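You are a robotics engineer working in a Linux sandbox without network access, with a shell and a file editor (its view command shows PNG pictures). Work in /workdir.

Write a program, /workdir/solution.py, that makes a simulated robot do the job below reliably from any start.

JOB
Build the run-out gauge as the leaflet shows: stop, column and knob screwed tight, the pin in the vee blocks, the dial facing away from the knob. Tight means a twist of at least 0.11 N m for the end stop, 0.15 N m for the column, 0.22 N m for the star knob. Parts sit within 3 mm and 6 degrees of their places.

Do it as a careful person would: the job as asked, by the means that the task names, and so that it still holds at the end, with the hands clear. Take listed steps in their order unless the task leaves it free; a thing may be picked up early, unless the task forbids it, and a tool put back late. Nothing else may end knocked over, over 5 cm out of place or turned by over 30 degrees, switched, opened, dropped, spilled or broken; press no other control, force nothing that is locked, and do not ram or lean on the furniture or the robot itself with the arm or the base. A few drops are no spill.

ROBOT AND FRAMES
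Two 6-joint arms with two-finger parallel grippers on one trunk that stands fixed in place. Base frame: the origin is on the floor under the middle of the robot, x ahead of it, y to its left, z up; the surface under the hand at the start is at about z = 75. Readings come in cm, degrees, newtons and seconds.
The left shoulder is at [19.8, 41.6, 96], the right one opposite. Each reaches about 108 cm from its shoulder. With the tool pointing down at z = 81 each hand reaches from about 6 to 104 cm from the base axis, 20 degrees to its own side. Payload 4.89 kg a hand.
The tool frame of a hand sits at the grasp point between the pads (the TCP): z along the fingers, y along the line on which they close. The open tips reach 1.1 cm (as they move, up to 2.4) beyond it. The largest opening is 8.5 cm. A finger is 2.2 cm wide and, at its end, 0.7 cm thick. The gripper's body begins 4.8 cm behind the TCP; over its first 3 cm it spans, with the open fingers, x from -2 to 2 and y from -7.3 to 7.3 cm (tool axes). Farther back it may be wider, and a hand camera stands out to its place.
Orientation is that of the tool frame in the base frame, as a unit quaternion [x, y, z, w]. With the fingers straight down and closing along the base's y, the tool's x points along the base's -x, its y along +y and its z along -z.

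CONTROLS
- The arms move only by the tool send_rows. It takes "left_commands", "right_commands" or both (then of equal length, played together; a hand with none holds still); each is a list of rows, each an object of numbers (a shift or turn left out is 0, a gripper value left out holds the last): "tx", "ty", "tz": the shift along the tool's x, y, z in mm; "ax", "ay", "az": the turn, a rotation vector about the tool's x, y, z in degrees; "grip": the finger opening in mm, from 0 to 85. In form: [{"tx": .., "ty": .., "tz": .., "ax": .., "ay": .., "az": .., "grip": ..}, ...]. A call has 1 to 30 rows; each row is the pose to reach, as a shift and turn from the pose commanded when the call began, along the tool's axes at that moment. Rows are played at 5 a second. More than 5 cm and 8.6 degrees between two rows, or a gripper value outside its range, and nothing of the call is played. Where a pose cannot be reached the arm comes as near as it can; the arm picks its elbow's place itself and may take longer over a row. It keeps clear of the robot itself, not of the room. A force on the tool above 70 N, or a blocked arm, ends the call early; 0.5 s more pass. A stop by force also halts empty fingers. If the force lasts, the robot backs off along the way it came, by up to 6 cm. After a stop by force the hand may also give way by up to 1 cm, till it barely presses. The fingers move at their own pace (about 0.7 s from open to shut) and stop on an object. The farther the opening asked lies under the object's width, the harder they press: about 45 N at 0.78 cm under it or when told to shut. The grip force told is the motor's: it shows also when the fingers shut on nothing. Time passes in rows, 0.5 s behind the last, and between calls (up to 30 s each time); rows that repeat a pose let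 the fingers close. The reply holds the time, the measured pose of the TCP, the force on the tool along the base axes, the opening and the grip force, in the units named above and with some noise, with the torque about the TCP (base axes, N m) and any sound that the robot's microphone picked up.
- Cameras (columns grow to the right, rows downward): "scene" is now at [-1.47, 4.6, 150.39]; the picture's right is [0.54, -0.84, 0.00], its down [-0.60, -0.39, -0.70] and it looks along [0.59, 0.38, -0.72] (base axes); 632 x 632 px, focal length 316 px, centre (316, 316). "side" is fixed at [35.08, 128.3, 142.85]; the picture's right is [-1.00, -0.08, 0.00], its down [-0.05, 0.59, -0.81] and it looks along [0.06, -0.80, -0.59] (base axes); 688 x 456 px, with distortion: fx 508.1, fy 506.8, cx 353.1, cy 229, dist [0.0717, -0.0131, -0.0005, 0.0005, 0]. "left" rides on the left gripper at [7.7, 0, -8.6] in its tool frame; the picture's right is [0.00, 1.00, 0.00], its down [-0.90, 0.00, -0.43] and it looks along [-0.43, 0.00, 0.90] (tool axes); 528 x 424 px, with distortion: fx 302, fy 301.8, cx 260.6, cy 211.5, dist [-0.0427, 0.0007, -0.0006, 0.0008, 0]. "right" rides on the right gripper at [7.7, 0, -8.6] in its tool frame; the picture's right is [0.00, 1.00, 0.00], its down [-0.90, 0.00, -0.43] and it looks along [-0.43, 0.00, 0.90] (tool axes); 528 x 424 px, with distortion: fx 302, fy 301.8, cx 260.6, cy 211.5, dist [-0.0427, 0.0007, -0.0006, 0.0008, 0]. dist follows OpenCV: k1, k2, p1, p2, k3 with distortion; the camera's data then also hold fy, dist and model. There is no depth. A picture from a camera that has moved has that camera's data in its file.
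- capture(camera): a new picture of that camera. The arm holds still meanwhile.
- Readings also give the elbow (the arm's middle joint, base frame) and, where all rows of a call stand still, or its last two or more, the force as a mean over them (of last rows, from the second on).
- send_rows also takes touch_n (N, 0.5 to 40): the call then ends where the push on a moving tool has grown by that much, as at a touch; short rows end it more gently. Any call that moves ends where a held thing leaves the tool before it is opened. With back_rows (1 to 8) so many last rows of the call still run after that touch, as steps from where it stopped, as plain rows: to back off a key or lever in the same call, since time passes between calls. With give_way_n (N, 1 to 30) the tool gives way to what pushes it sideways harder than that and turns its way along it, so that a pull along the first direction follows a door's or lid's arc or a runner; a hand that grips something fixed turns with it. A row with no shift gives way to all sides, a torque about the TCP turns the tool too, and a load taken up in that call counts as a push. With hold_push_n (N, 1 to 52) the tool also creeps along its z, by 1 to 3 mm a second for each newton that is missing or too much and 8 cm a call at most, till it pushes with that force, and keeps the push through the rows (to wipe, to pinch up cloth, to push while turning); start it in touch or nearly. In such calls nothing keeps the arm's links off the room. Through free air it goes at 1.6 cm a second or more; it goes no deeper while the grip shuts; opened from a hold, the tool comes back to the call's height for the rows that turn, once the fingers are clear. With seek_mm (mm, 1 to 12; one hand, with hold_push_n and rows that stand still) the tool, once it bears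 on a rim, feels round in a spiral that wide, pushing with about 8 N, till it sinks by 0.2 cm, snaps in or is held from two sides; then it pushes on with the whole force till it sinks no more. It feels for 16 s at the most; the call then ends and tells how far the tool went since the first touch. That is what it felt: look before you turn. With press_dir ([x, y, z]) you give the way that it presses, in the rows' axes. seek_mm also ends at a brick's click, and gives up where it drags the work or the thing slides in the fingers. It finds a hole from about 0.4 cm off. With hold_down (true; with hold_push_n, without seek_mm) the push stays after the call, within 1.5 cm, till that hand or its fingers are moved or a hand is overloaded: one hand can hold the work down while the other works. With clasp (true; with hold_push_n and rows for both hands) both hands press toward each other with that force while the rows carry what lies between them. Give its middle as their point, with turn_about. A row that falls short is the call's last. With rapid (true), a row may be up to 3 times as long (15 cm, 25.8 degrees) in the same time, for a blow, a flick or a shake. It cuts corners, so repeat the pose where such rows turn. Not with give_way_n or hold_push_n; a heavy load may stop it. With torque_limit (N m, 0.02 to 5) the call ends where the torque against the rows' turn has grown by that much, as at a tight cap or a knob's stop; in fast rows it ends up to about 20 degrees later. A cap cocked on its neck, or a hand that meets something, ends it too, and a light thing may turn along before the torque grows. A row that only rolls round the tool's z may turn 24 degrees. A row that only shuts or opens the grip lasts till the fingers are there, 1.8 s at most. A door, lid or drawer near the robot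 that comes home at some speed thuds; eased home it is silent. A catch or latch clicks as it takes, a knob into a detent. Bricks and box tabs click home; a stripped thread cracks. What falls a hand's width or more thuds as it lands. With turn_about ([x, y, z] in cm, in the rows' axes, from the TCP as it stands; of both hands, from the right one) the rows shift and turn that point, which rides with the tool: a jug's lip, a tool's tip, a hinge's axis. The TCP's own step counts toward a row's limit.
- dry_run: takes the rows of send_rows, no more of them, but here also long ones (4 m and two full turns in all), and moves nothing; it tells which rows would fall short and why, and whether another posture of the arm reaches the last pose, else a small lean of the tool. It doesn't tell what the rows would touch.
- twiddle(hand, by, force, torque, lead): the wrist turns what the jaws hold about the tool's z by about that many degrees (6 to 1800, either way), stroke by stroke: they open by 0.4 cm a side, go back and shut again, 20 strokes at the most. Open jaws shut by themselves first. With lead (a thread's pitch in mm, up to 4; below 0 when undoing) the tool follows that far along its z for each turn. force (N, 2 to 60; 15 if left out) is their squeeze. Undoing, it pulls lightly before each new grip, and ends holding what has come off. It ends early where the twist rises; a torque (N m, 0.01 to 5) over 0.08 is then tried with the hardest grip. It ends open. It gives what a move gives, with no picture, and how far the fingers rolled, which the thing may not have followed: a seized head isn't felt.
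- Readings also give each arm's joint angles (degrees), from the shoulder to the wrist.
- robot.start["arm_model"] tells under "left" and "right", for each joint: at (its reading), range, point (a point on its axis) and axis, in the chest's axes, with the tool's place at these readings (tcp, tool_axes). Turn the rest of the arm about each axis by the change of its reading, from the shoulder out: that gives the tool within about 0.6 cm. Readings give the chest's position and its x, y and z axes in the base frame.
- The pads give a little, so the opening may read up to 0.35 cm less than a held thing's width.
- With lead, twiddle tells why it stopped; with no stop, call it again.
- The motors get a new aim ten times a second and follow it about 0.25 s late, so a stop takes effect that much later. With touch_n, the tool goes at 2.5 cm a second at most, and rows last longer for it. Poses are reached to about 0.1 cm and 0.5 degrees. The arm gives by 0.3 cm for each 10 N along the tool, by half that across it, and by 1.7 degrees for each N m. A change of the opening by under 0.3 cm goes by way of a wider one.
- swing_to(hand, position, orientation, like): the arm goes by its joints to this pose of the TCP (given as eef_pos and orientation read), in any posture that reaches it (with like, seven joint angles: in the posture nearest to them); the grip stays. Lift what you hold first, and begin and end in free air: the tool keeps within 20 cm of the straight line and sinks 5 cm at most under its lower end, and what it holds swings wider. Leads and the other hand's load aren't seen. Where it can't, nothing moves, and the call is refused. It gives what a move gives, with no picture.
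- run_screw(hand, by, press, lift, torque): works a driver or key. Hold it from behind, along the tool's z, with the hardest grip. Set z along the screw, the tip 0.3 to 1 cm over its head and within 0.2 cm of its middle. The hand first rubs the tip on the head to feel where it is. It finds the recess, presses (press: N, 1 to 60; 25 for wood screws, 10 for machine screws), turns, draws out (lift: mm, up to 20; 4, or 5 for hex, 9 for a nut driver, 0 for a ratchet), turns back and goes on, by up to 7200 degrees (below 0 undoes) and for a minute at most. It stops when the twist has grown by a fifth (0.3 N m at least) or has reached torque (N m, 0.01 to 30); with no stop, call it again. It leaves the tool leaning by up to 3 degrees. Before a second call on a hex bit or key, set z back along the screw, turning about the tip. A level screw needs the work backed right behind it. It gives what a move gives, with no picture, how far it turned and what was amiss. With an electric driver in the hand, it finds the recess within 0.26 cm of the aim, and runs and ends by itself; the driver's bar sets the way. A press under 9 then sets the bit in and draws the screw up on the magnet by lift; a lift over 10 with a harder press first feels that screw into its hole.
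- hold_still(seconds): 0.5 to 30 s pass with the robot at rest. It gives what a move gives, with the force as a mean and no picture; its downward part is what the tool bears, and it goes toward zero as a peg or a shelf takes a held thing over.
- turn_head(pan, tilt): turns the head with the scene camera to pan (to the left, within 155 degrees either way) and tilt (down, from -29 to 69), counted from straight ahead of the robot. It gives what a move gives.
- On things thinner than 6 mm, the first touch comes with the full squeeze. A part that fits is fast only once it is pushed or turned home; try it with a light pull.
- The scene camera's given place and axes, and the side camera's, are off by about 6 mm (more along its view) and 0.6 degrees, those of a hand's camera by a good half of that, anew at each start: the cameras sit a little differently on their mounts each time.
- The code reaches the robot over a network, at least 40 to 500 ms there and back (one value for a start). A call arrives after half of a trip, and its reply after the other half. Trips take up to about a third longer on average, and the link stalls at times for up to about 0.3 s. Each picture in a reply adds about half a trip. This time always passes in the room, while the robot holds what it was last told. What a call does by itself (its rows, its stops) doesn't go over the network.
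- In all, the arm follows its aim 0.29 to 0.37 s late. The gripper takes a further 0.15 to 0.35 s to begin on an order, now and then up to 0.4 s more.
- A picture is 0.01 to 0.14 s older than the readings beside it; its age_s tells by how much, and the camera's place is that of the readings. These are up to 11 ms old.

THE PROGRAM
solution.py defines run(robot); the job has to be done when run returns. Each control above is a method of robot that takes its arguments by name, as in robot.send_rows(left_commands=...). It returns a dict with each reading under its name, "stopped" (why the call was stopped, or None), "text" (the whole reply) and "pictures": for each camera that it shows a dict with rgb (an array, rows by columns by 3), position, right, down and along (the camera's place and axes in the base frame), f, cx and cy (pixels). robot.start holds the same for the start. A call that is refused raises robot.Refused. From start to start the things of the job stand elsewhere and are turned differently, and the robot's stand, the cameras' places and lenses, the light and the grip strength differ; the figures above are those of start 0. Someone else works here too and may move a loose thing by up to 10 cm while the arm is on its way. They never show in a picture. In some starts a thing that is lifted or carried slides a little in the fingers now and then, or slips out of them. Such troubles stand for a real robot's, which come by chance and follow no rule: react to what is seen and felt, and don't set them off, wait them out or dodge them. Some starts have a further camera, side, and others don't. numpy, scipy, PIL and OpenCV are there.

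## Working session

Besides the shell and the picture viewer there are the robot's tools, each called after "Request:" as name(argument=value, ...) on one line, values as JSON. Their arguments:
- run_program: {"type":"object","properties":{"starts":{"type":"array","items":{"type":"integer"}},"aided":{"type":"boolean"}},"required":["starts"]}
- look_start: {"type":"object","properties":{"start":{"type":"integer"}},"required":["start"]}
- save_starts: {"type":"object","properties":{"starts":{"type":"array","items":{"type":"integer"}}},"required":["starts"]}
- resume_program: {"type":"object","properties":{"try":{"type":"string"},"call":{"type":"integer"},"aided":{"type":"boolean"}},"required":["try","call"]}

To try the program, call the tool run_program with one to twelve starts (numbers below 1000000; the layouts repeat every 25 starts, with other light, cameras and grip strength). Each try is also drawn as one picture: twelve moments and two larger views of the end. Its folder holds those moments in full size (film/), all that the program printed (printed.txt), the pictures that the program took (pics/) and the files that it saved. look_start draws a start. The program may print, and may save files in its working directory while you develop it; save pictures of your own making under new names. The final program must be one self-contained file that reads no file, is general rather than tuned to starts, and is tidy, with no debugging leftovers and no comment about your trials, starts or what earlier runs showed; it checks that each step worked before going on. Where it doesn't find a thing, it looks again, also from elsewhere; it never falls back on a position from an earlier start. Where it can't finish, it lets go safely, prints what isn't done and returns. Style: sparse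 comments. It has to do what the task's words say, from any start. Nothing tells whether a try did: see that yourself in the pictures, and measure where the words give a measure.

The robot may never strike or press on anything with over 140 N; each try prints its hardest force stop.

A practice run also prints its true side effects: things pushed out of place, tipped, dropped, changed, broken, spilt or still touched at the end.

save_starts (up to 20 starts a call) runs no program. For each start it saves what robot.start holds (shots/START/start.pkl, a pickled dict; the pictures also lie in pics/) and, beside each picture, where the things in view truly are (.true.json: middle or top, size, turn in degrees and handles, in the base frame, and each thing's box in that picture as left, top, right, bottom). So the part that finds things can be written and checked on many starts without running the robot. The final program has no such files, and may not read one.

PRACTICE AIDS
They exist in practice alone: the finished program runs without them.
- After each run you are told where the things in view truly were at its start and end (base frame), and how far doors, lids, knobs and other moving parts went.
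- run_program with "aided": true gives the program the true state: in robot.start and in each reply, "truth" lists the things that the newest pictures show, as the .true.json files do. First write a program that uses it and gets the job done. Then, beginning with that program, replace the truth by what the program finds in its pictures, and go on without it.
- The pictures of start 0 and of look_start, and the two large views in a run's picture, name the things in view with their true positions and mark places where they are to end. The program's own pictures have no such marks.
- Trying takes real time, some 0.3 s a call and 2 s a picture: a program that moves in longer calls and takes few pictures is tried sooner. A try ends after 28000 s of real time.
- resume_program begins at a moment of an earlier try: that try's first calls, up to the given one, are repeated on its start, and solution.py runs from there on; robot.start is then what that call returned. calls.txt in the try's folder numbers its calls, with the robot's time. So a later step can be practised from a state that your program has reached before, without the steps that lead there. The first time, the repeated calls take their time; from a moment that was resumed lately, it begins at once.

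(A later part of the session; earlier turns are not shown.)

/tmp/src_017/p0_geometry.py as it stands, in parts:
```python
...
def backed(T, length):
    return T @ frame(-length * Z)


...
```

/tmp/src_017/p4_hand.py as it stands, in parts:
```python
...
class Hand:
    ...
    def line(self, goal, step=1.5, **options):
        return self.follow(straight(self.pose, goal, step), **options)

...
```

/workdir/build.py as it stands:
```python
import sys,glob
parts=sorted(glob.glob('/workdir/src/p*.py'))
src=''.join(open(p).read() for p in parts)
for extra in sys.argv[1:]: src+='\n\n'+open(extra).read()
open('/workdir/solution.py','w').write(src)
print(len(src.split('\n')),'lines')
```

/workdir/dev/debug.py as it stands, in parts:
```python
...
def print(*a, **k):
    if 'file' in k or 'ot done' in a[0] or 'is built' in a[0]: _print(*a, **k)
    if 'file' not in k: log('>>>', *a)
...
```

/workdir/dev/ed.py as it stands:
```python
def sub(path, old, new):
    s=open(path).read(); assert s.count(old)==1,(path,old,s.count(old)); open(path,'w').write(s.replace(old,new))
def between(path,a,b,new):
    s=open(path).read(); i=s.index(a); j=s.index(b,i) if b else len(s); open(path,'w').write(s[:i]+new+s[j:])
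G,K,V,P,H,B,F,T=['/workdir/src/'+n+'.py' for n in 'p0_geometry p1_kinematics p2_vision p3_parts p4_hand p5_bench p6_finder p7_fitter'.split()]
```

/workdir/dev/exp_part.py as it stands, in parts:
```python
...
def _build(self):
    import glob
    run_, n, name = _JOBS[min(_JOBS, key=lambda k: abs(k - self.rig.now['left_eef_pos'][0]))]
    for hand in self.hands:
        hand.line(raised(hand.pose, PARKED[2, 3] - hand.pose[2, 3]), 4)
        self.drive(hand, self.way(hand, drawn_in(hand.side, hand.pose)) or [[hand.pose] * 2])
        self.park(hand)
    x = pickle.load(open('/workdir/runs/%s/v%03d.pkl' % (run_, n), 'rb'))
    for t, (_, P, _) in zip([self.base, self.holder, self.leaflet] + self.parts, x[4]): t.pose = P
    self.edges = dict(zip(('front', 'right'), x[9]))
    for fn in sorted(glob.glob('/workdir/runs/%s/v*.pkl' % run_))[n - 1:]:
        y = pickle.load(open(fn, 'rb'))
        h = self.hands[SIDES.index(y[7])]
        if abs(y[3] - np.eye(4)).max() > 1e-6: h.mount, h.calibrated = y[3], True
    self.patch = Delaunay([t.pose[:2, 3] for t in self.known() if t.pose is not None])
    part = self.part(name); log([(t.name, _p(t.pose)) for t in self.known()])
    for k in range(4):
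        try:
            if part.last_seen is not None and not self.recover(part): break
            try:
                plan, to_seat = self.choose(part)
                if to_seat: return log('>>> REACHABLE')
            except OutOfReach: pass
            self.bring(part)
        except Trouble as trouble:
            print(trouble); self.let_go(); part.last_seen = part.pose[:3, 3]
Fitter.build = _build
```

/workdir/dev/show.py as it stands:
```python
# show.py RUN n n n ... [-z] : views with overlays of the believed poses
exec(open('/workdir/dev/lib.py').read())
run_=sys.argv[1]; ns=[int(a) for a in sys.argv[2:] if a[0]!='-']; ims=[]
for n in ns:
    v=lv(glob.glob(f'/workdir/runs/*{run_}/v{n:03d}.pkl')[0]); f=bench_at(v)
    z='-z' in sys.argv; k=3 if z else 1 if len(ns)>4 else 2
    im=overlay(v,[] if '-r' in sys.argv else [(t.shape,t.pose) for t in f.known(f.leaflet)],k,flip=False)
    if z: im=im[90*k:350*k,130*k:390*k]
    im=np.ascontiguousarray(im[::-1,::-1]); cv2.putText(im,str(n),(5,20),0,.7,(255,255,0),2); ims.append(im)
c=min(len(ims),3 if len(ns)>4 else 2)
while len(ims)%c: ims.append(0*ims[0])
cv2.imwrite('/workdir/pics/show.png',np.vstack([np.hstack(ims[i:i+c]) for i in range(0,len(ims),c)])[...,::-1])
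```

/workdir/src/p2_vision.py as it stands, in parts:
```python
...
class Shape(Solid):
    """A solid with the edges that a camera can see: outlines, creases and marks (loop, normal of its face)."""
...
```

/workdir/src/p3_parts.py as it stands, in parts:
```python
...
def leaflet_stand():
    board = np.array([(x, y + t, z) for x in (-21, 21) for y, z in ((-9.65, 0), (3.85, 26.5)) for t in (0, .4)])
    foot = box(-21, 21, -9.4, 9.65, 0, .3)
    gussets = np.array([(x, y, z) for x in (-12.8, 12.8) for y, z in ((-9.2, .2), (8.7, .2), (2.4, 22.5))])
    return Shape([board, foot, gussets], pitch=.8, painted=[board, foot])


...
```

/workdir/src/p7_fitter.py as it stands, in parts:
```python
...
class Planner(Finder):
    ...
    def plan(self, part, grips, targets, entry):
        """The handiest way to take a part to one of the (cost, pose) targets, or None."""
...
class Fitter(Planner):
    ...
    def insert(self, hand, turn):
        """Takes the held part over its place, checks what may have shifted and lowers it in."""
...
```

Request:
run_program(starts=[8,21], aided=true)

```text
start 8: the program ran to its end; ended at 83 s after 13 calls; force stops 0; side effects: none; picture: runs/018_start8/film.png
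truly, at the start (base frame, cm): gauge base middle [53.5, 45.6, 76.8], turned 93.0 degrees; vee block middle [52.8, 69.8, 77.1], turned 9.0 degrees; vee block middle [43.2, 69.7, 77.1], turned 15.0 degrees; setting pin middle [41.4, 58.9, 75.6], turned 16.0 degrees; guide rod middle [52.3, 14.7, 79.6], turned -88.0 degrees; thick spacer middle [41.3, 36.8, 75.7], turned -146.0 degrees; thin spacer middle [40.2, 47.7, 75.5], turned 89.0 degrees; gauge arm middle [56.5, 81.1, 75.6], turned -92.0 degrees; washer middle [52.4, 9.9, 80.4], turned -88.0 degrees; stem bush middle [45.4, 1.0, 76.0], turned 85.0 degrees; dial indicator middle [72.1, 18.0, 76.1], turned -56.0 degrees; end stop middle [56.9, 58.9, 77.1], turned -164.0 degrees; column middle [62.2, 60.4, 79.1], turned -146.0 degrees; star knob middle [57.8, 25.1, 76.3], turned -5.0 degrees; parts holder middle [52.5, 9.2, 77.6], turned -88.0 degrees; outer plate middle [61.0, 97.4, 77.0], turned 0.0 degrees
truly, at the end (base frame, cm): gauge base middle [53.5, 45.6, 76.8], turned 93.0 degrees; vee block middle [52.8, 69.8, 77.1], turned 9.0 degrees; vee block middle [43.2, 69.7, 77.1], turned 15.0 degrees; setting pin middle [41.4, 58.9, 75.6], turned 16.0 degrees; guide rod middle [52.3, 14.7, 79.6], turned -88.0 degrees; thick spacer middle [41.3, 36.8, 75.7], turned -146.0 degrees; thin spacer middle [40.2, 47.7, 75.5], turned 89.0 degrees; gauge arm middle [56.5, 81.1, 75.6], turned -92.0 degrees; washer middle [52.4, 9.9, 80.4], turned -88.0 degrees; stem bush middle [45.4, 1.0, 76.0], turned 85.0 degrees; dial indicator middle [72.3, 18.0, 76.1], turned -56.0 degrees; end stop middle [56.9, 58.9, 77.1], turned -164.0 degrees; column middle [62.2, 60.4, 79.1], turned -146.0 degrees; star knob middle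 [57.8, 25.1, 76.3], turned -5.0 degrees; parts holder middle [52.5, 9.2, 77.6], turned -88.0 degrees; leaflet middle [76.4, 37.7, 88.3], turned -88.0 degrees
EXCEPTION n.py", line 2069, in print
    if 'file' in k or 'ot done' in a[0] or 'is built' in a[0]: _print(*a, **k)
                      ^^^^^^^^^^^^^^^^^
TypeError: argument of type 'Trouble' is not iterable

start 21: the program ran to its end; ended at 92 s after 34 calls; force stops 0; side effects: runout arm is still touched; picture: runs/018_start21/film.png
truly, at the start (base frame, cm): gauge base middle [81.7, -5.9, 76.8], turned -143.0 degrees; vee block middle [86.7, 9.3, 77.1], turned -15.0 degrees; vee block middle [83.8, 29.1, 77.1], turned -37.0 degrees; setting pin middle [94.3, 24.4, 75.6], turned -72.0 degrees; guide rod middle [63.8, -10.9, 79.6], turned -114.0 degrees; thick spacer middle [82.0, 15.9, 75.7], turned 76.0 degrees; thin spacer middle [47.6, -9.2, 75.5], turned -59.0 degrees; gauge arm middle [98.5, 6.3, 75.6], turned -8.0 degrees; washer middle [61.9, -15.3, 80.4], turned -114.0 degrees; stem bush middle [66.7, -27.2, 76.0], turned 20.0 degrees; dial indicator middle [42.7, -20.3, 75.8], turned 33.0 degrees; end stop middle [67.5, 4.3, 77.1], turned 167.0 degrees; column middle [59.9, -2.1, 79.1], turned -39.0 degrees; star knob middle [64.0, 9.5, 76.3], turned 149.0 degrees; parts holder middle [61.6, -15.9, 77.6], turned -114.0 degrees
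truly, at the end (base frame, cm): gauge base middle [81.7, -5.9, 76.8], turned -143.0 degrees; vee block middle [86.7, 9.3, 77.1], turned -15.0 degrees; vee block middle [83.8, 29.1, 77.1], turned -37.0 degrees; setting pin middle [94.3, 24.4, 75.6], turned -72.0 degrees; guide rod middle [63.8, -10.9, 79.6], turned -114.0 degrees; thick spacer middle [82.0, 15.9, 75.7], turned 76.0 degrees; thin spacer middle [47.6, -9.2, 75.5], turned -59.0 degrees; gauge arm middle [100.7, 13.9, 75.6], turned 11.0 degrees; washer middle [61.9, -15.3, 80.4], turned -114.0 degrees; stem bush middle [66.7, -27.2, 76.0], turned 20.0 degrees; dial indicator middle [42.7, -20.3, 75.8], turned 33.0 degrees; end stop middle [67.5, 4.3, 77.1], turned 167.0 degrees; column middle [59.9, -2.1, 79.1], turned -39.0 degrees; star knob middle [64.0, 9.5, 76.3], turned 149.0 degrees; leaflet middle [101.8, -20.3, 88.3], turned -138.0 degrees
EXCEPTION  "solution.py", line 1748, in pick
    stopped = plan.hand.line(clear[0] if clear else lifts[-1], .6)
                                                    ~~~~~^^^^
IndexError: list index out of range
```

```bash
cd /workdir && tail -n +2 runs/018_start8/log.txt | cut -c1-240 | head -20;  tail -n +2 runs/018_start21/log.txt | cut -c1-240 | head -30; python3 dev/show.py 018_start8 1
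```

```text
   6     18   stroke left tilt 15 (69.26 15.92 78.13 y60.0 t165.0) -> (69.55 12.08 75.30 y-56.1 t0.0)
  10     58   view 1 left (68.30 14.14 84.59 y60.0 t164.7)
  10     58   stroke left tilt 15 (69.26 15.92 78.13 y60.0 t165.0) -> (69.55 12.08 75.30 y-56.1 t0.0)
  12     82     send_rows {'touch_n': 8} | row 14 (left): TOUCH | pos [68.95, 15.68, 79.37] F [0.6, -0.3, 0.1] M [0.02, 0.0, 0.02] gap 2.8
  13     83 Traceback (most recent call last):
  File "solution.py", line 1675, in bring
    plan, to_seat = self.pick(part)
                    ~~~~~~~~~^^^^^^
  File "solution.py", line 1743, in pick
    plan, to_seat = self.approach(part, self.choose)
                    ~~~~~~~~~~~~~^^^^^^^^^^^^^^^^^^^
  File "solution.py", line 1696, in approach
    plan, *rest = choose(part)
                  ~~~~~~^^^^^^
  File "solution.py", line 2007, in new
    r = old(self, *a, **k)
  File "solution.py", line 1564, in choose
    raise OutOfReach('it cannot be reached')
<run_path>.OutOfReach: it cannot be reached

   6     18   stroke left tilt 45 (99.04 13.92 77.53 y-75.0 t135.0) -> (98.64 14.27 75.00 y-7.6 t0.0)
  10     35   view 1 left (98.02 18.88 82.62 y-75.0 t135.1)
  10     35   nearby gauge arm r 1.2 score 0.78 0.78 (98.64 6.27 75.00 y-7.6 t0.0) -> (98.56 6.35 75.00 y-7.6 t0.0) TRUE c[98.5, 6.3, 75.6] z[75.0, 76.2] y-8 t0 d[0.06 0.05 0.  ]
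  10     35   stroke left tilt 45 (98.96 14.01 77.53 y-75.0 t135.0) -> (98.56 14.35 75.00 y-7.6 t0.0)
  12     45     send_rows {'touch_n': 8} |  | pos [98.79, 14.32, 77.89] F [-1.0, 0.2, 1.0] M [-0.02, 0.03, 0.01] gap 4.86
  19     58     send_rows {'touch_n': 10} |  | pos [98.92, 22.03, 77.48] F [-1.0, -1.2, 0.4] M [-0.07, -0.02, -0.03] gap 3.04
  24     68   view 2 left (95.98 13.06 87.29 y-156.0 t167.6)
  27     74   view 3 left (96.97 17.04 87.25 y123.3 t167.5)
  27     74   sweep gauge arm [2, 3] ['0.75 (100.70 13.86 75.00 y11.2 t0.0)', '0.63 (100.70 13.85 75.00 y-168.9 t0.0)', '0.35 (99.42 20.26 75.00 y-168.6 t0.0)']
  27     74   inspect gauge arm [98.56 14.35 75.  ] True (100.70 13.86 75.00 y11.2 t0.0)
  27     74   plan left grip 4 tilt 30 (99.57 19.58 77.76 y101.2 t150.0) STOPOVER (98.52 6.58 75.00 y60.0 t0.0)
  27     74   plan left grip 4 tilt 30 (99.57 19.58 77.76 y101.2 t150.0) STOPOVER (98.52 6.58 75.00 y60.0 t0.0)
  30     81   view 4 left (98.78 23.03 83.73 y101.0 t150.1)
  30     81   nearby gauge arm r 1.2 score 0.77 0.77 (100.70 13.86 75.00 y11.2 t0.0) -> (100.67 13.82 75.00 y11.1 t0.0) TRUE c[100.6, 13.9, 75.6] z[75.0, 76.2] y11 t0 d[ 0.07 -0.08  0.  ]
  30     81   plan left grip 4 tilt 30 (99.55 19.54 77.76 y101.1 t150.0) STOPOVER (98.52 6.58 75.00 y60.0 t0.0)
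  32     88     send_rows {'touch_n': 8} |  | pos [99.55, 19.82, 78.3] F [0.2, -0.6, 0.7] M [-0.01, 0.0, 0.01] gap 4.43
  34     92   took gauge arm gap 3.00 F [-0.5 -0.7  0.7] grip 26.4
  34     92 Traceback (most recent call last):
  File "solution.py", line 2073, in run
    try: _run(robot)
         ~~~~^^^^^^^
  File "solution.py", line 1987, in run
    step()
    ~~~~^^
  File "solution.py", line 2104, in _build
    self.bring(part)
    ~~~~~~~~~~^^^^^^
  File "solution.py", line 1675, in bring
    plan, to_seat = self.pick(part)
                    ~~~~~~~~~^^^^^^
```

View /workdir/runs/018_start8/film.png

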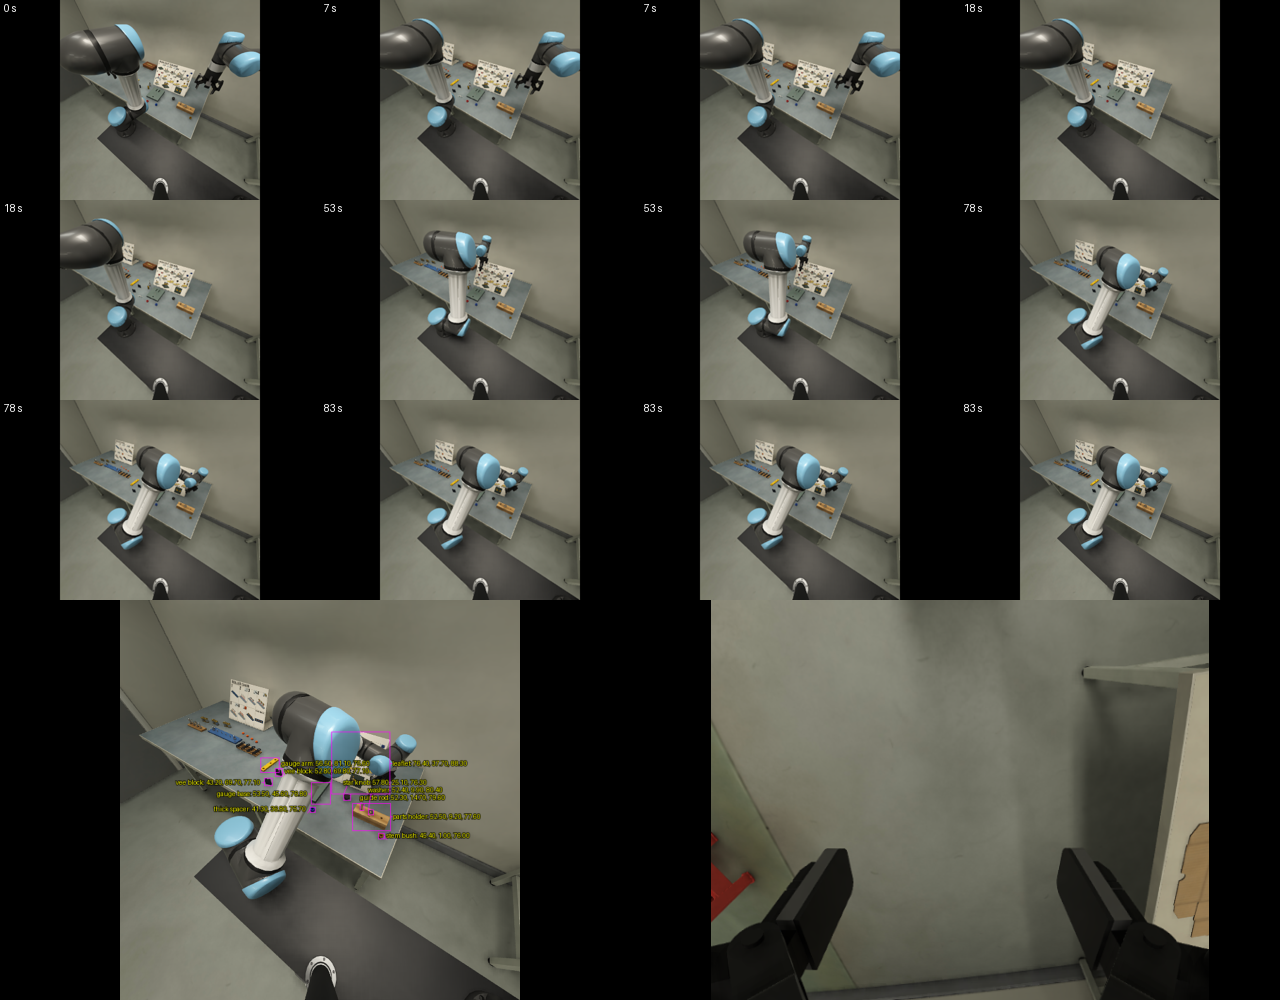

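```bash
cd /workdir && cat > /tmp/e.py <<'EOF'
import sys; sys.path.insert(0,'dev')
from ed import *
sub(P,"""    return Shape([board, foot, gussets], pitch=.8, painted=[board, foot])
""","""    shape = Shape([board, foot, gussets], pitch=.8, painted=[board, foot])
    rims = [np.linspace((x, y - 9.45, 0), (x, y + 4.05, 26.5), 70) for x in (-21.4, 21.4) for y in (-.6, .6)]
    shape.cloud = np.vstack([shape.cloud, *rims])
    return shape
""")
sub(T,"""        stopped = plan.hand.line(clear[0] if clear else lifts[-1], .6)
""","""        stopped = plan.hand.line((clear or lifts[-1:] or [backed(start, 4)])[0], .6)
""")
sub('/workdir/dev/exp_part.py',"print(trouble)","print(str(trouble))")
open('/workdir/dev/exp_part.py','a').write("pinches = lambda part: []\n")
EOF
python3 /tmp/e.py; python3 build.py dev/debug.py dev/exp_part.py
```

```text
2112 lines
```

Request:
run_program(starts=[8,21], aided=true)

```text
start 8: the program ran to its end; ended at 456 s after 111 calls; force stops 0; side effects: none; picture: runs/019_start8/film.png
truly, at the start (base frame, cm): gauge base middle [53.5, 45.6, 76.8], turned 93.0 degrees; vee block middle [52.8, 69.8, 77.1], turned 9.0 degrees; vee block middle [43.2, 69.7, 77.1], turned 15.0 degrees; setting pin middle [41.4, 58.9, 75.6], turned 16.0 degrees; guide rod middle [52.3, 14.7, 79.6], turned -88.0 degrees; thick spacer middle [41.3, 36.8, 75.7], turned -146.0 degrees; thin spacer middle [40.2, 47.7, 75.5], turned 89.0 degrees; gauge arm middle [56.5, 81.1, 75.6], turned -92.0 degrees; washer middle [52.4, 9.9, 80.4], turned -88.0 degrees; stem bush middle [45.4, 1.0, 76.0], turned 85.0 degrees; dial indicator middle [72.1, 18.0, 76.1], turned -56.0 degrees; end stop middle [56.9, 58.9, 77.1], turned -164.0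 degrees; column middle [62.2, 60.4, 79.1], turned -146.0 degrees; star knob middle [57.8, 25.1, 76.3], turned -5.0 degrees; parts holder middle [52.5, 9.2, 77.6], turned -88.0 degrees; outer plate middle [61.0, 97.4, 77.0], turned 0.0 degrees
truly, at the end (base frame, cm): gauge base middle [53.5, 45.6, 76.8], turned 93.0 degrees; vee block middle [52.8, 69.8, 77.1], turned 9.0 degrees; vee block middle [43.2, 69.7, 77.1], turned 15.0 degrees; setting pin middle [41.4, 58.9, 75.6], turned 16.0 degrees; guide rod middle [52.3, 14.7, 79.6], turned -88.0 degrees; thick spacer middle [41.3, 36.8, 75.7], turned -146.0 degrees; thin spacer middle [40.2, 47.7, 75.5], turned 89.0 degrees; gauge arm middle [56.5, 81.1, 75.6], turned -92.0 degrees; washer middle [52.4, 9.9, 80.4], turned -88.0 degrees; stem bush middle [45.4, 1.0, 76.0], turned 85.0 degrees; dial indicator middle [73.1, 14.8, 75.9], turned -30.0 degrees; end stop middle [56.9, 58.9, 77.1], turned -164.0 degrees; column middle [62.2, 60.4, 79.1], turned -146.0 degrees; star knob middle [57.8, 25.1, 76.3], turned -5.0 degrees
Not done: end stop, column, guide rod, vee block, vee block, setting pin, thick spacer, thin spacer, gauge arm, washer, star knob, stem bush, dial indicator

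start 21: the program ran to its end; ended at 219 s after 92 calls; force stops 0; side effects: none; picture: runs/019_start21/film.png
truly, at the start (base frame, cm): gauge base middle [81.7, -5.9, 76.8], turned -143.0 degrees; vee block middle [86.7, 9.3, 77.1], turned -15.0 degrees; vee block middle [83.8, 29.1, 77.1], turned -37.0 degrees; setting pin middle [94.3, 24.4, 75.6], turned -72.0 degrees; guide rod middle [63.8, -10.9, 79.6], turned -114.0 degrees; thick spacer middle [82.0, 15.9, 75.7], turned 76.0 degrees; thin spacer middle [47.6, -9.2, 75.5], turned -59.0 degrees; gauge arm middle [98.5, 6.3, 75.6], turned -8.0 degrees; washer middle [61.9, -15.3, 80.4], turned -114.0 degrees; stem bush middle [66.7, -27.2, 76.0], turned 20.0 degrees; dial indicator middle [42.7, -20.3, 75.8], turned 33.0 degrees; end stop middle [67.5, 4.3, 77.1], turned 167.0 degrees; column middle [59.9, -2.1, 79.1], turned -39.0 degrees; star knob middle [64.0, 9.5, 76.3], turned 149.0 degrees; parts holder middle [61.6, -15.9, 77.6], turned -114.0 degrees
truly, at the end (base frame, cm): gauge base middle [81.7, -5.9, 76.8], turned -143.0 degrees; vee block middle [86.7, 9.3, 77.1], turned -15.0 degrees; vee block middle [83.8, 29.1, 77.1], turned -37.0 degrees; setting pin middle [94.3, 24.4, 75.6], turned -72.0 degrees; guide rod middle [63.8, -10.9, 79.6], turned -114.0 degrees; thick spacer middle [82.0, 15.9, 75.7], turned 76.0 degrees; thin spacer middle [47.6, -9.2, 75.5], turned -59.0 degrees; gauge arm middle [98.3, 6.6, 75.6], turned 60.0 degrees; washer middle [61.9, -15.3, 80.4], turned -114.0 degrees; stem bush middle [66.7, -27.2, 76.0], turned 20.0 degrees; dial indicator middle [42.7, -20.3, 75.8], turned 33.0 degrees; end stop middle [67.5, 4.3, 77.1],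 turned 167.0 degrees; column middle [59.9, -2.1, 79.1], turned -39.0 degrees; star knob middle [64.0, 9.5, 76.3], turned 149.0 degrees
Not done: end stop, column, guide rod, vee block, vee block, setting pin, thick spacer, thin spacer, gauge arm, washer, star knob, stem bush, dial indicator
```

```bash
cd /workdir && tail -n +2 runs/019_start8/log.txt | cut -c1-240 | head -40;  tail -n +2 runs/019_start21/log.txt | cut -c1-240 | head -30
```

```text
   6     18   stroke right tilt 60 (74.65 16.65 79.30 y120.0 t120.0) -> (69.55 12.08 75.30 y-56.1 t0.0)
  10     60   view 1 right (47.13 34.53 101.66 y-118.5 t170.3)
  13     64   view 2 right (53.93 39.24 89.69 y-118.4 t160.9)
  16     70   view 3 right (51.01 43.10 86.56 y101.5 t159.5)
  19     76   view 4 right (51.21 41.91 89.70 y-148.4 t160.4)
  22     80   view 5 right (46.30 44.11 89.53 y-168.3 t160.2)
  25     84   view 6 right (51.87 39.15 89.67 y-119.0 t160.5)
  28     89   view 7 right (56.21 38.60 89.80 y-68.3 t160.7)
  31     95   view 8 right (48.57 44.27 86.73 y31.6 t159.6)
  34    101   view 9 right (58.40 38.40 89.55 y-83.6 t160.4)
  37    104   view 10 right (53.92 36.11 96.46 y-88.5 t170.6)
  37    104   base (53.58 45.66 75.03 y93.0 t0.0) -> (53.57 45.57 75.07 y93.1 t0.0)
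  37    104 CAL right 10 [0.13 0.07 0.59] [-0.06 -0.23  0.13] (53.57 45.57 75.07 y93.1 t0.0)
  41    117   view 11 right (77.56 11.61 82.89 y119.7 t120.0)
  41    117   nearby dial indicator r 1.2 score 0.48 0.48 (73.55 19.01 75.30 y-56.1 t0.0) -> (73.58 18.89 75.30 y-56.0 t0.0) TRUE c[72.1, 18.0, 76.1] z[75.3, 76.9] y-56 t90 d[1.48 0.89 0.  ]
  41    117   stroke right tilt 60 (74.69 16.53 79.30 y120.0 t120.0) -> (69.58 11.96 75.30 y-56.0 t0.0)
  43    138     send_rows {'touch_n': 8} |  | pos [75.02, 16.25, 79.61] F [-0.5, 0.3, 0.3] M [0.02, 0.0, 0.01] gap 1.43
  46    147     send_rows {'hold_push_n': 4, 'press_dir': [-0.87, -0.01, 0.5]} |  | pos [70.63, 9.66, 77.27] F [0.0, -0.6, 0.3] M [-0.02, 0.0, 0.01] gap 0.03
  54    172   view 12 left (68.48 11.90 87.26 y-165.2 t177.6)
  57    178   view 13 left (69.59 11.15 87.75 y99.6 t172.5)
  57    178   sweep dial indicator [12, 13] ['0.31 (73.29 17.30 75.30 y-53.7 t0.0)', '0.26 (73.29 17.30 75.30 y123.3 t0.0)', '0.25 (73.51 17.40 76.90 y125.5 t180.0)']
  57    178   inspect dial indicator [69.58 11.96 75.3 ] True (73.29 17.30 75.30 y-53.7 t0.0)
  57    178   stroke left tilt 45 (73.68 15.36 79.62 y90.0 t135.0) -> (69.29 10.37 75.30 y-53.7 t0.0)
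  60    212   view 14 left (73.93 10.33 84.71 y89.9 t135.1)
  60    212   nearby dial indicator r 1.2 score 0.46 0.46 (73.29 17.30 75.30 y-53.7 t0.0) -> (73.27 17.30 75.30 y-53.2 t0.0) TRUE c[71.9, 16.3, 76.1] z[75.3, 76.9] y-53 t90 d[1.37 1.   0.  ]
  60    212   stroke left tilt 45 (73.68 15.36 79.62 y90.0 t135.0) -> (69.27 10.37 75.30 y-53.2 t0.0)
  62    232     send_rows {'touch_n': 8} |  | pos [73.6, 15.06, 80.08] F [-0.2, 0.1, 0.0] M [-0.04, -0.04, 0.03] gap 1.37
  67    244     send_rows {'hold_push_n': 4, 'press_dir': [-0.71, 0.01, 0.71]} |  | pos [69.74, 8.49, 77.46] F [2.3, 2.6, 4.3] M [0.09, -0.09, -0.03] gap 0.0
  72    253   view 15 left (67.84 10.23 87.77 y-166.6 t177.5)
  75    258   view 16 left (69.41 9.72 87.67 y113.4 t172.4)
  75    258   sweep dial indicator [15, 16] ['0.31 (73.62 17.01 75.30 y-51.1 t0.0)', '0.29 (73.63 17.00 75.30 y142.8 t0.0)', '0.28 (73.63 17.01 75.30 y178.7 t0.0)']
  75    258   inspect dial indicator [69.27 10.37 75.3 ] True (73.62 17.01 75.30 y-51.1 t0.0)
  75    258   stroke left tilt 60 (74.72 15.37 79.30 y90.0 t120.0) -> (69.62 10.08 75.30 y-51.1 t0.0)
  78    293   view 17 left (74.82 9.22 82.69 y89.8 t120.2)
  78    293   nearby dial indicator r 1.2 score 0.42 0.42 (73.62 17.01 75.30 y-51.1 t0.0) -> (73.60 17.01 75.30 y85.8 t0.0) TRUE c[72.2, 15.9, 76.1] z[75.3, 76.9] y-51 t90 d[1.4  1.11 0.  ]
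  78    293   nearby dial indicator r 7.5 score 0.42 0.42 (73.62 17.01 75.30 y-51.1 t0.0) -> (73.60 17.01 75.30 y85.8 t0.0) TRUE c[72.2, 15.9, 76.1] z[75.3, 76.9] y-51 t90 d[1.4  1.11 0.  ]
  78    293   nearby dial indicator r 7.5 score 0.43 0.43 (73.62 17.01 75.30 y-51.1 t0.0) -> (73.59 17.00 75.30 y-51.0 t0.0) TRUE c[72.2, 15.9, 76.1] z[75.3, 76.9] y-51 t90 d[1.39 1.1  0.  ]
  78    293   stroke left tilt 60 (74.07 14.50 79.30 y90.0 t120.0) -> (69.60 10.08 75.30 y85.8 t0.0)
  80    314     send_rows {'touch_n': 8} |  | pos [74.11, 14.09, 79.65] F [-0.4, 0.1, -0.4] M [0.02, 0.01, -0.02] gap 1.37
  84    324     send_rows {'hold_push_n': 4, 'press_dir': [-0.86, 0.0, 0.5]} |  | pos [70.23, 7.72, 77.14] F [2.3, 5.1, 8.1] M [0.17, -0.03, -0.04] gap 0.0
   6     18   stroke left tilt 30 (98.47 6.27 79.05 y180.0 t150.0) -> (102.64 13.20 75.00 y-7.6 t0.0)
  10     34   view 1 left (95.19 6.29 85.15 y179.9 t149.7)
  10     34   nearby gauge arm r 1.2 score 0.80 0.80 (98.64 6.27 75.00 y-7.6 t0.0) -> (98.59 6.29 75.00 y-7.7 t0.0) TRUE c[98.5, 6.3, 75.6] z[75.0, 76.2] y-8 t0 d[ 0.09 -0.01  0.  ]
  10     34   stroke left tilt 30 (98.42 6.29 79.05 y180.0 t150.0) -> (102.59 13.21 75.00 y-7.7 t0.0)
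  12     44     send_rows {'touch_n': 8} |  | pos [98.07, 6.23, 79.48] F [0.7, -1.2, -0.3] M [0.01, 0.0, 0.0] gap 1.41
  19     59     send_rows {'hold_push_n': 4, 'press_dir': [0.5, 0.0, 0.86]} |  | pos [102.38, 13.19, 77.63] F [-0.4, -1.2, 1.2] M [-0.04, 0.02, 0.0] gap 0.03
  24     66   view 2 left (94.32 9.55 90.53 y-156.4 t157.1)
  27     72   view 3 left (97.82 20.70 90.34 y123.4 t157.4)
  27     72   sweep gauge arm [2, 3] ['0.72 (98.67 6.33 75.00 y-7.7 t0.0)', '0.60 (98.67 6.32 75.00 y172.3 t0.0)', '0.30 (99.53 12.77 75.00 y172.4 t0.0)']
  27     72   inspect gauge arm [102.59  13.21  75.  ] True (98.67 6.33 75.00 y-7.7 t0.0)
  27     72   stroke left tilt 30 (98.53 6.45 79.05 y150.0 t150.0) -> (102.67 13.25 75.00 y-7.7 t0.0)
  30     82   view 4 left (95.47 8.19 85.06 y150.1 t150.2)
  30     82   nearby gauge arm r 1.2 score 0.76 0.76 (98.67 6.33 75.00 y-7.7 t0.0) -> (98.68 6.34 75.00 y-7.7 t0.0) TRUE c[98.6, 6.4, 75.6] z[75.0, 76.2] y-8 t0 d[ 0.08 -0.06  0.  ]
  30     82   stroke left tilt 30 (98.54 6.46 79.05 y150.0 t150.0) -> (102.68 13.26 75.00 y-7.7 t0.0)
  32     91     send_rows {'touch_n': 8} |  | pos [98.36, 6.6, 79.53] F [0.3, -0.7, 0.0] M [0.0, -0.02, -0.02] gap 1.39
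  38    104     send_rows {'hold_push_n': 4, 'press_dir': [0.5, 0.0, 0.87]} |  | pos [102.49, 13.39, 77.61] F [-2.4, -2.9, 4.3] M [-0.05, 0.05, -0.01] gap 0.0
  43    112   view 5 left (94.23 9.59 90.55 y-156.7 t157.5)
  46    118   view 6 left (97.65 20.71 90.51 y123.6 t157.5)
  46    118   sweep gauge arm [5, 6] ['0.28 (91.21 11.78 75.00 y11.4 t0.0)', '0.24 (91.32 11.77 75.00 y-168.0 t0.0)', '0.10 (92.25 11.75 75.00 y-6.3 t0.0)']
  46    118   inspect gauge arm [102.68  13.26  75.  ] False (102.68 13.26 75.00 y-7.7 t0.0)
  49    123   view 7 left (96.62 15.52 93.32 y163.3 t164.5)
  49    123   sweep gauge arm [7] ['0.73 (90.91 11.70 75.00 y8.4 t0.0)', '0.60 (90.91 11.68 75.00 y-171.6 t0.0)', '0.33 (90.59 13.89 75.00 y-171.5 t0.0)']
  52    129   view 8 left (89.87 11.19 87.71 y-159.4 t177.7)
  55    135   view 9 left (90.30 12.54 87.59 y120.4 t177.2)
  55    135   sweep gauge arm [8, 9] ['0.75 (90.94 11.71 75.00 y8.3 t0.0)', '0.64 (90.95 11.70 75.00 y-171.8 t0.0)', '0.34 (90.00 18.17 75.00 y-171.7 t0.0)']
  55    135   inspect gauge arm [90.91 11.7  75.6 ] True (90.94 11.71 75.00 y8.3 t0.0)
  55    135   plan left grip 2 tilt 15 (90.54 14.47 77.73 y98.3 t165.0) STOPOVER (98.52 6.58 75.00 y60.0 t0.0)
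  55    135   plan left grip 2 tilt 15 (90.54 14.47 77.73 y98.3 t165.0) STOPOVER (98.52 6.58 75.00 y60.0 t0.0)
  58    145   view 10 left (90.27 16.33 84.45 y98.1 t165.1)
  58    145   nearby gauge arm r 1.2 score 0.79 0.79 (90.94 11.71 75.00 y8.3 t0.0) -> (90.90 11.69 75.00 y8.2 t0.0) TRUE c[90.9, 11.8, 75.6] z[75.0, 76.2] y8 t0 d[-0.   -0.11  0.  ]
```

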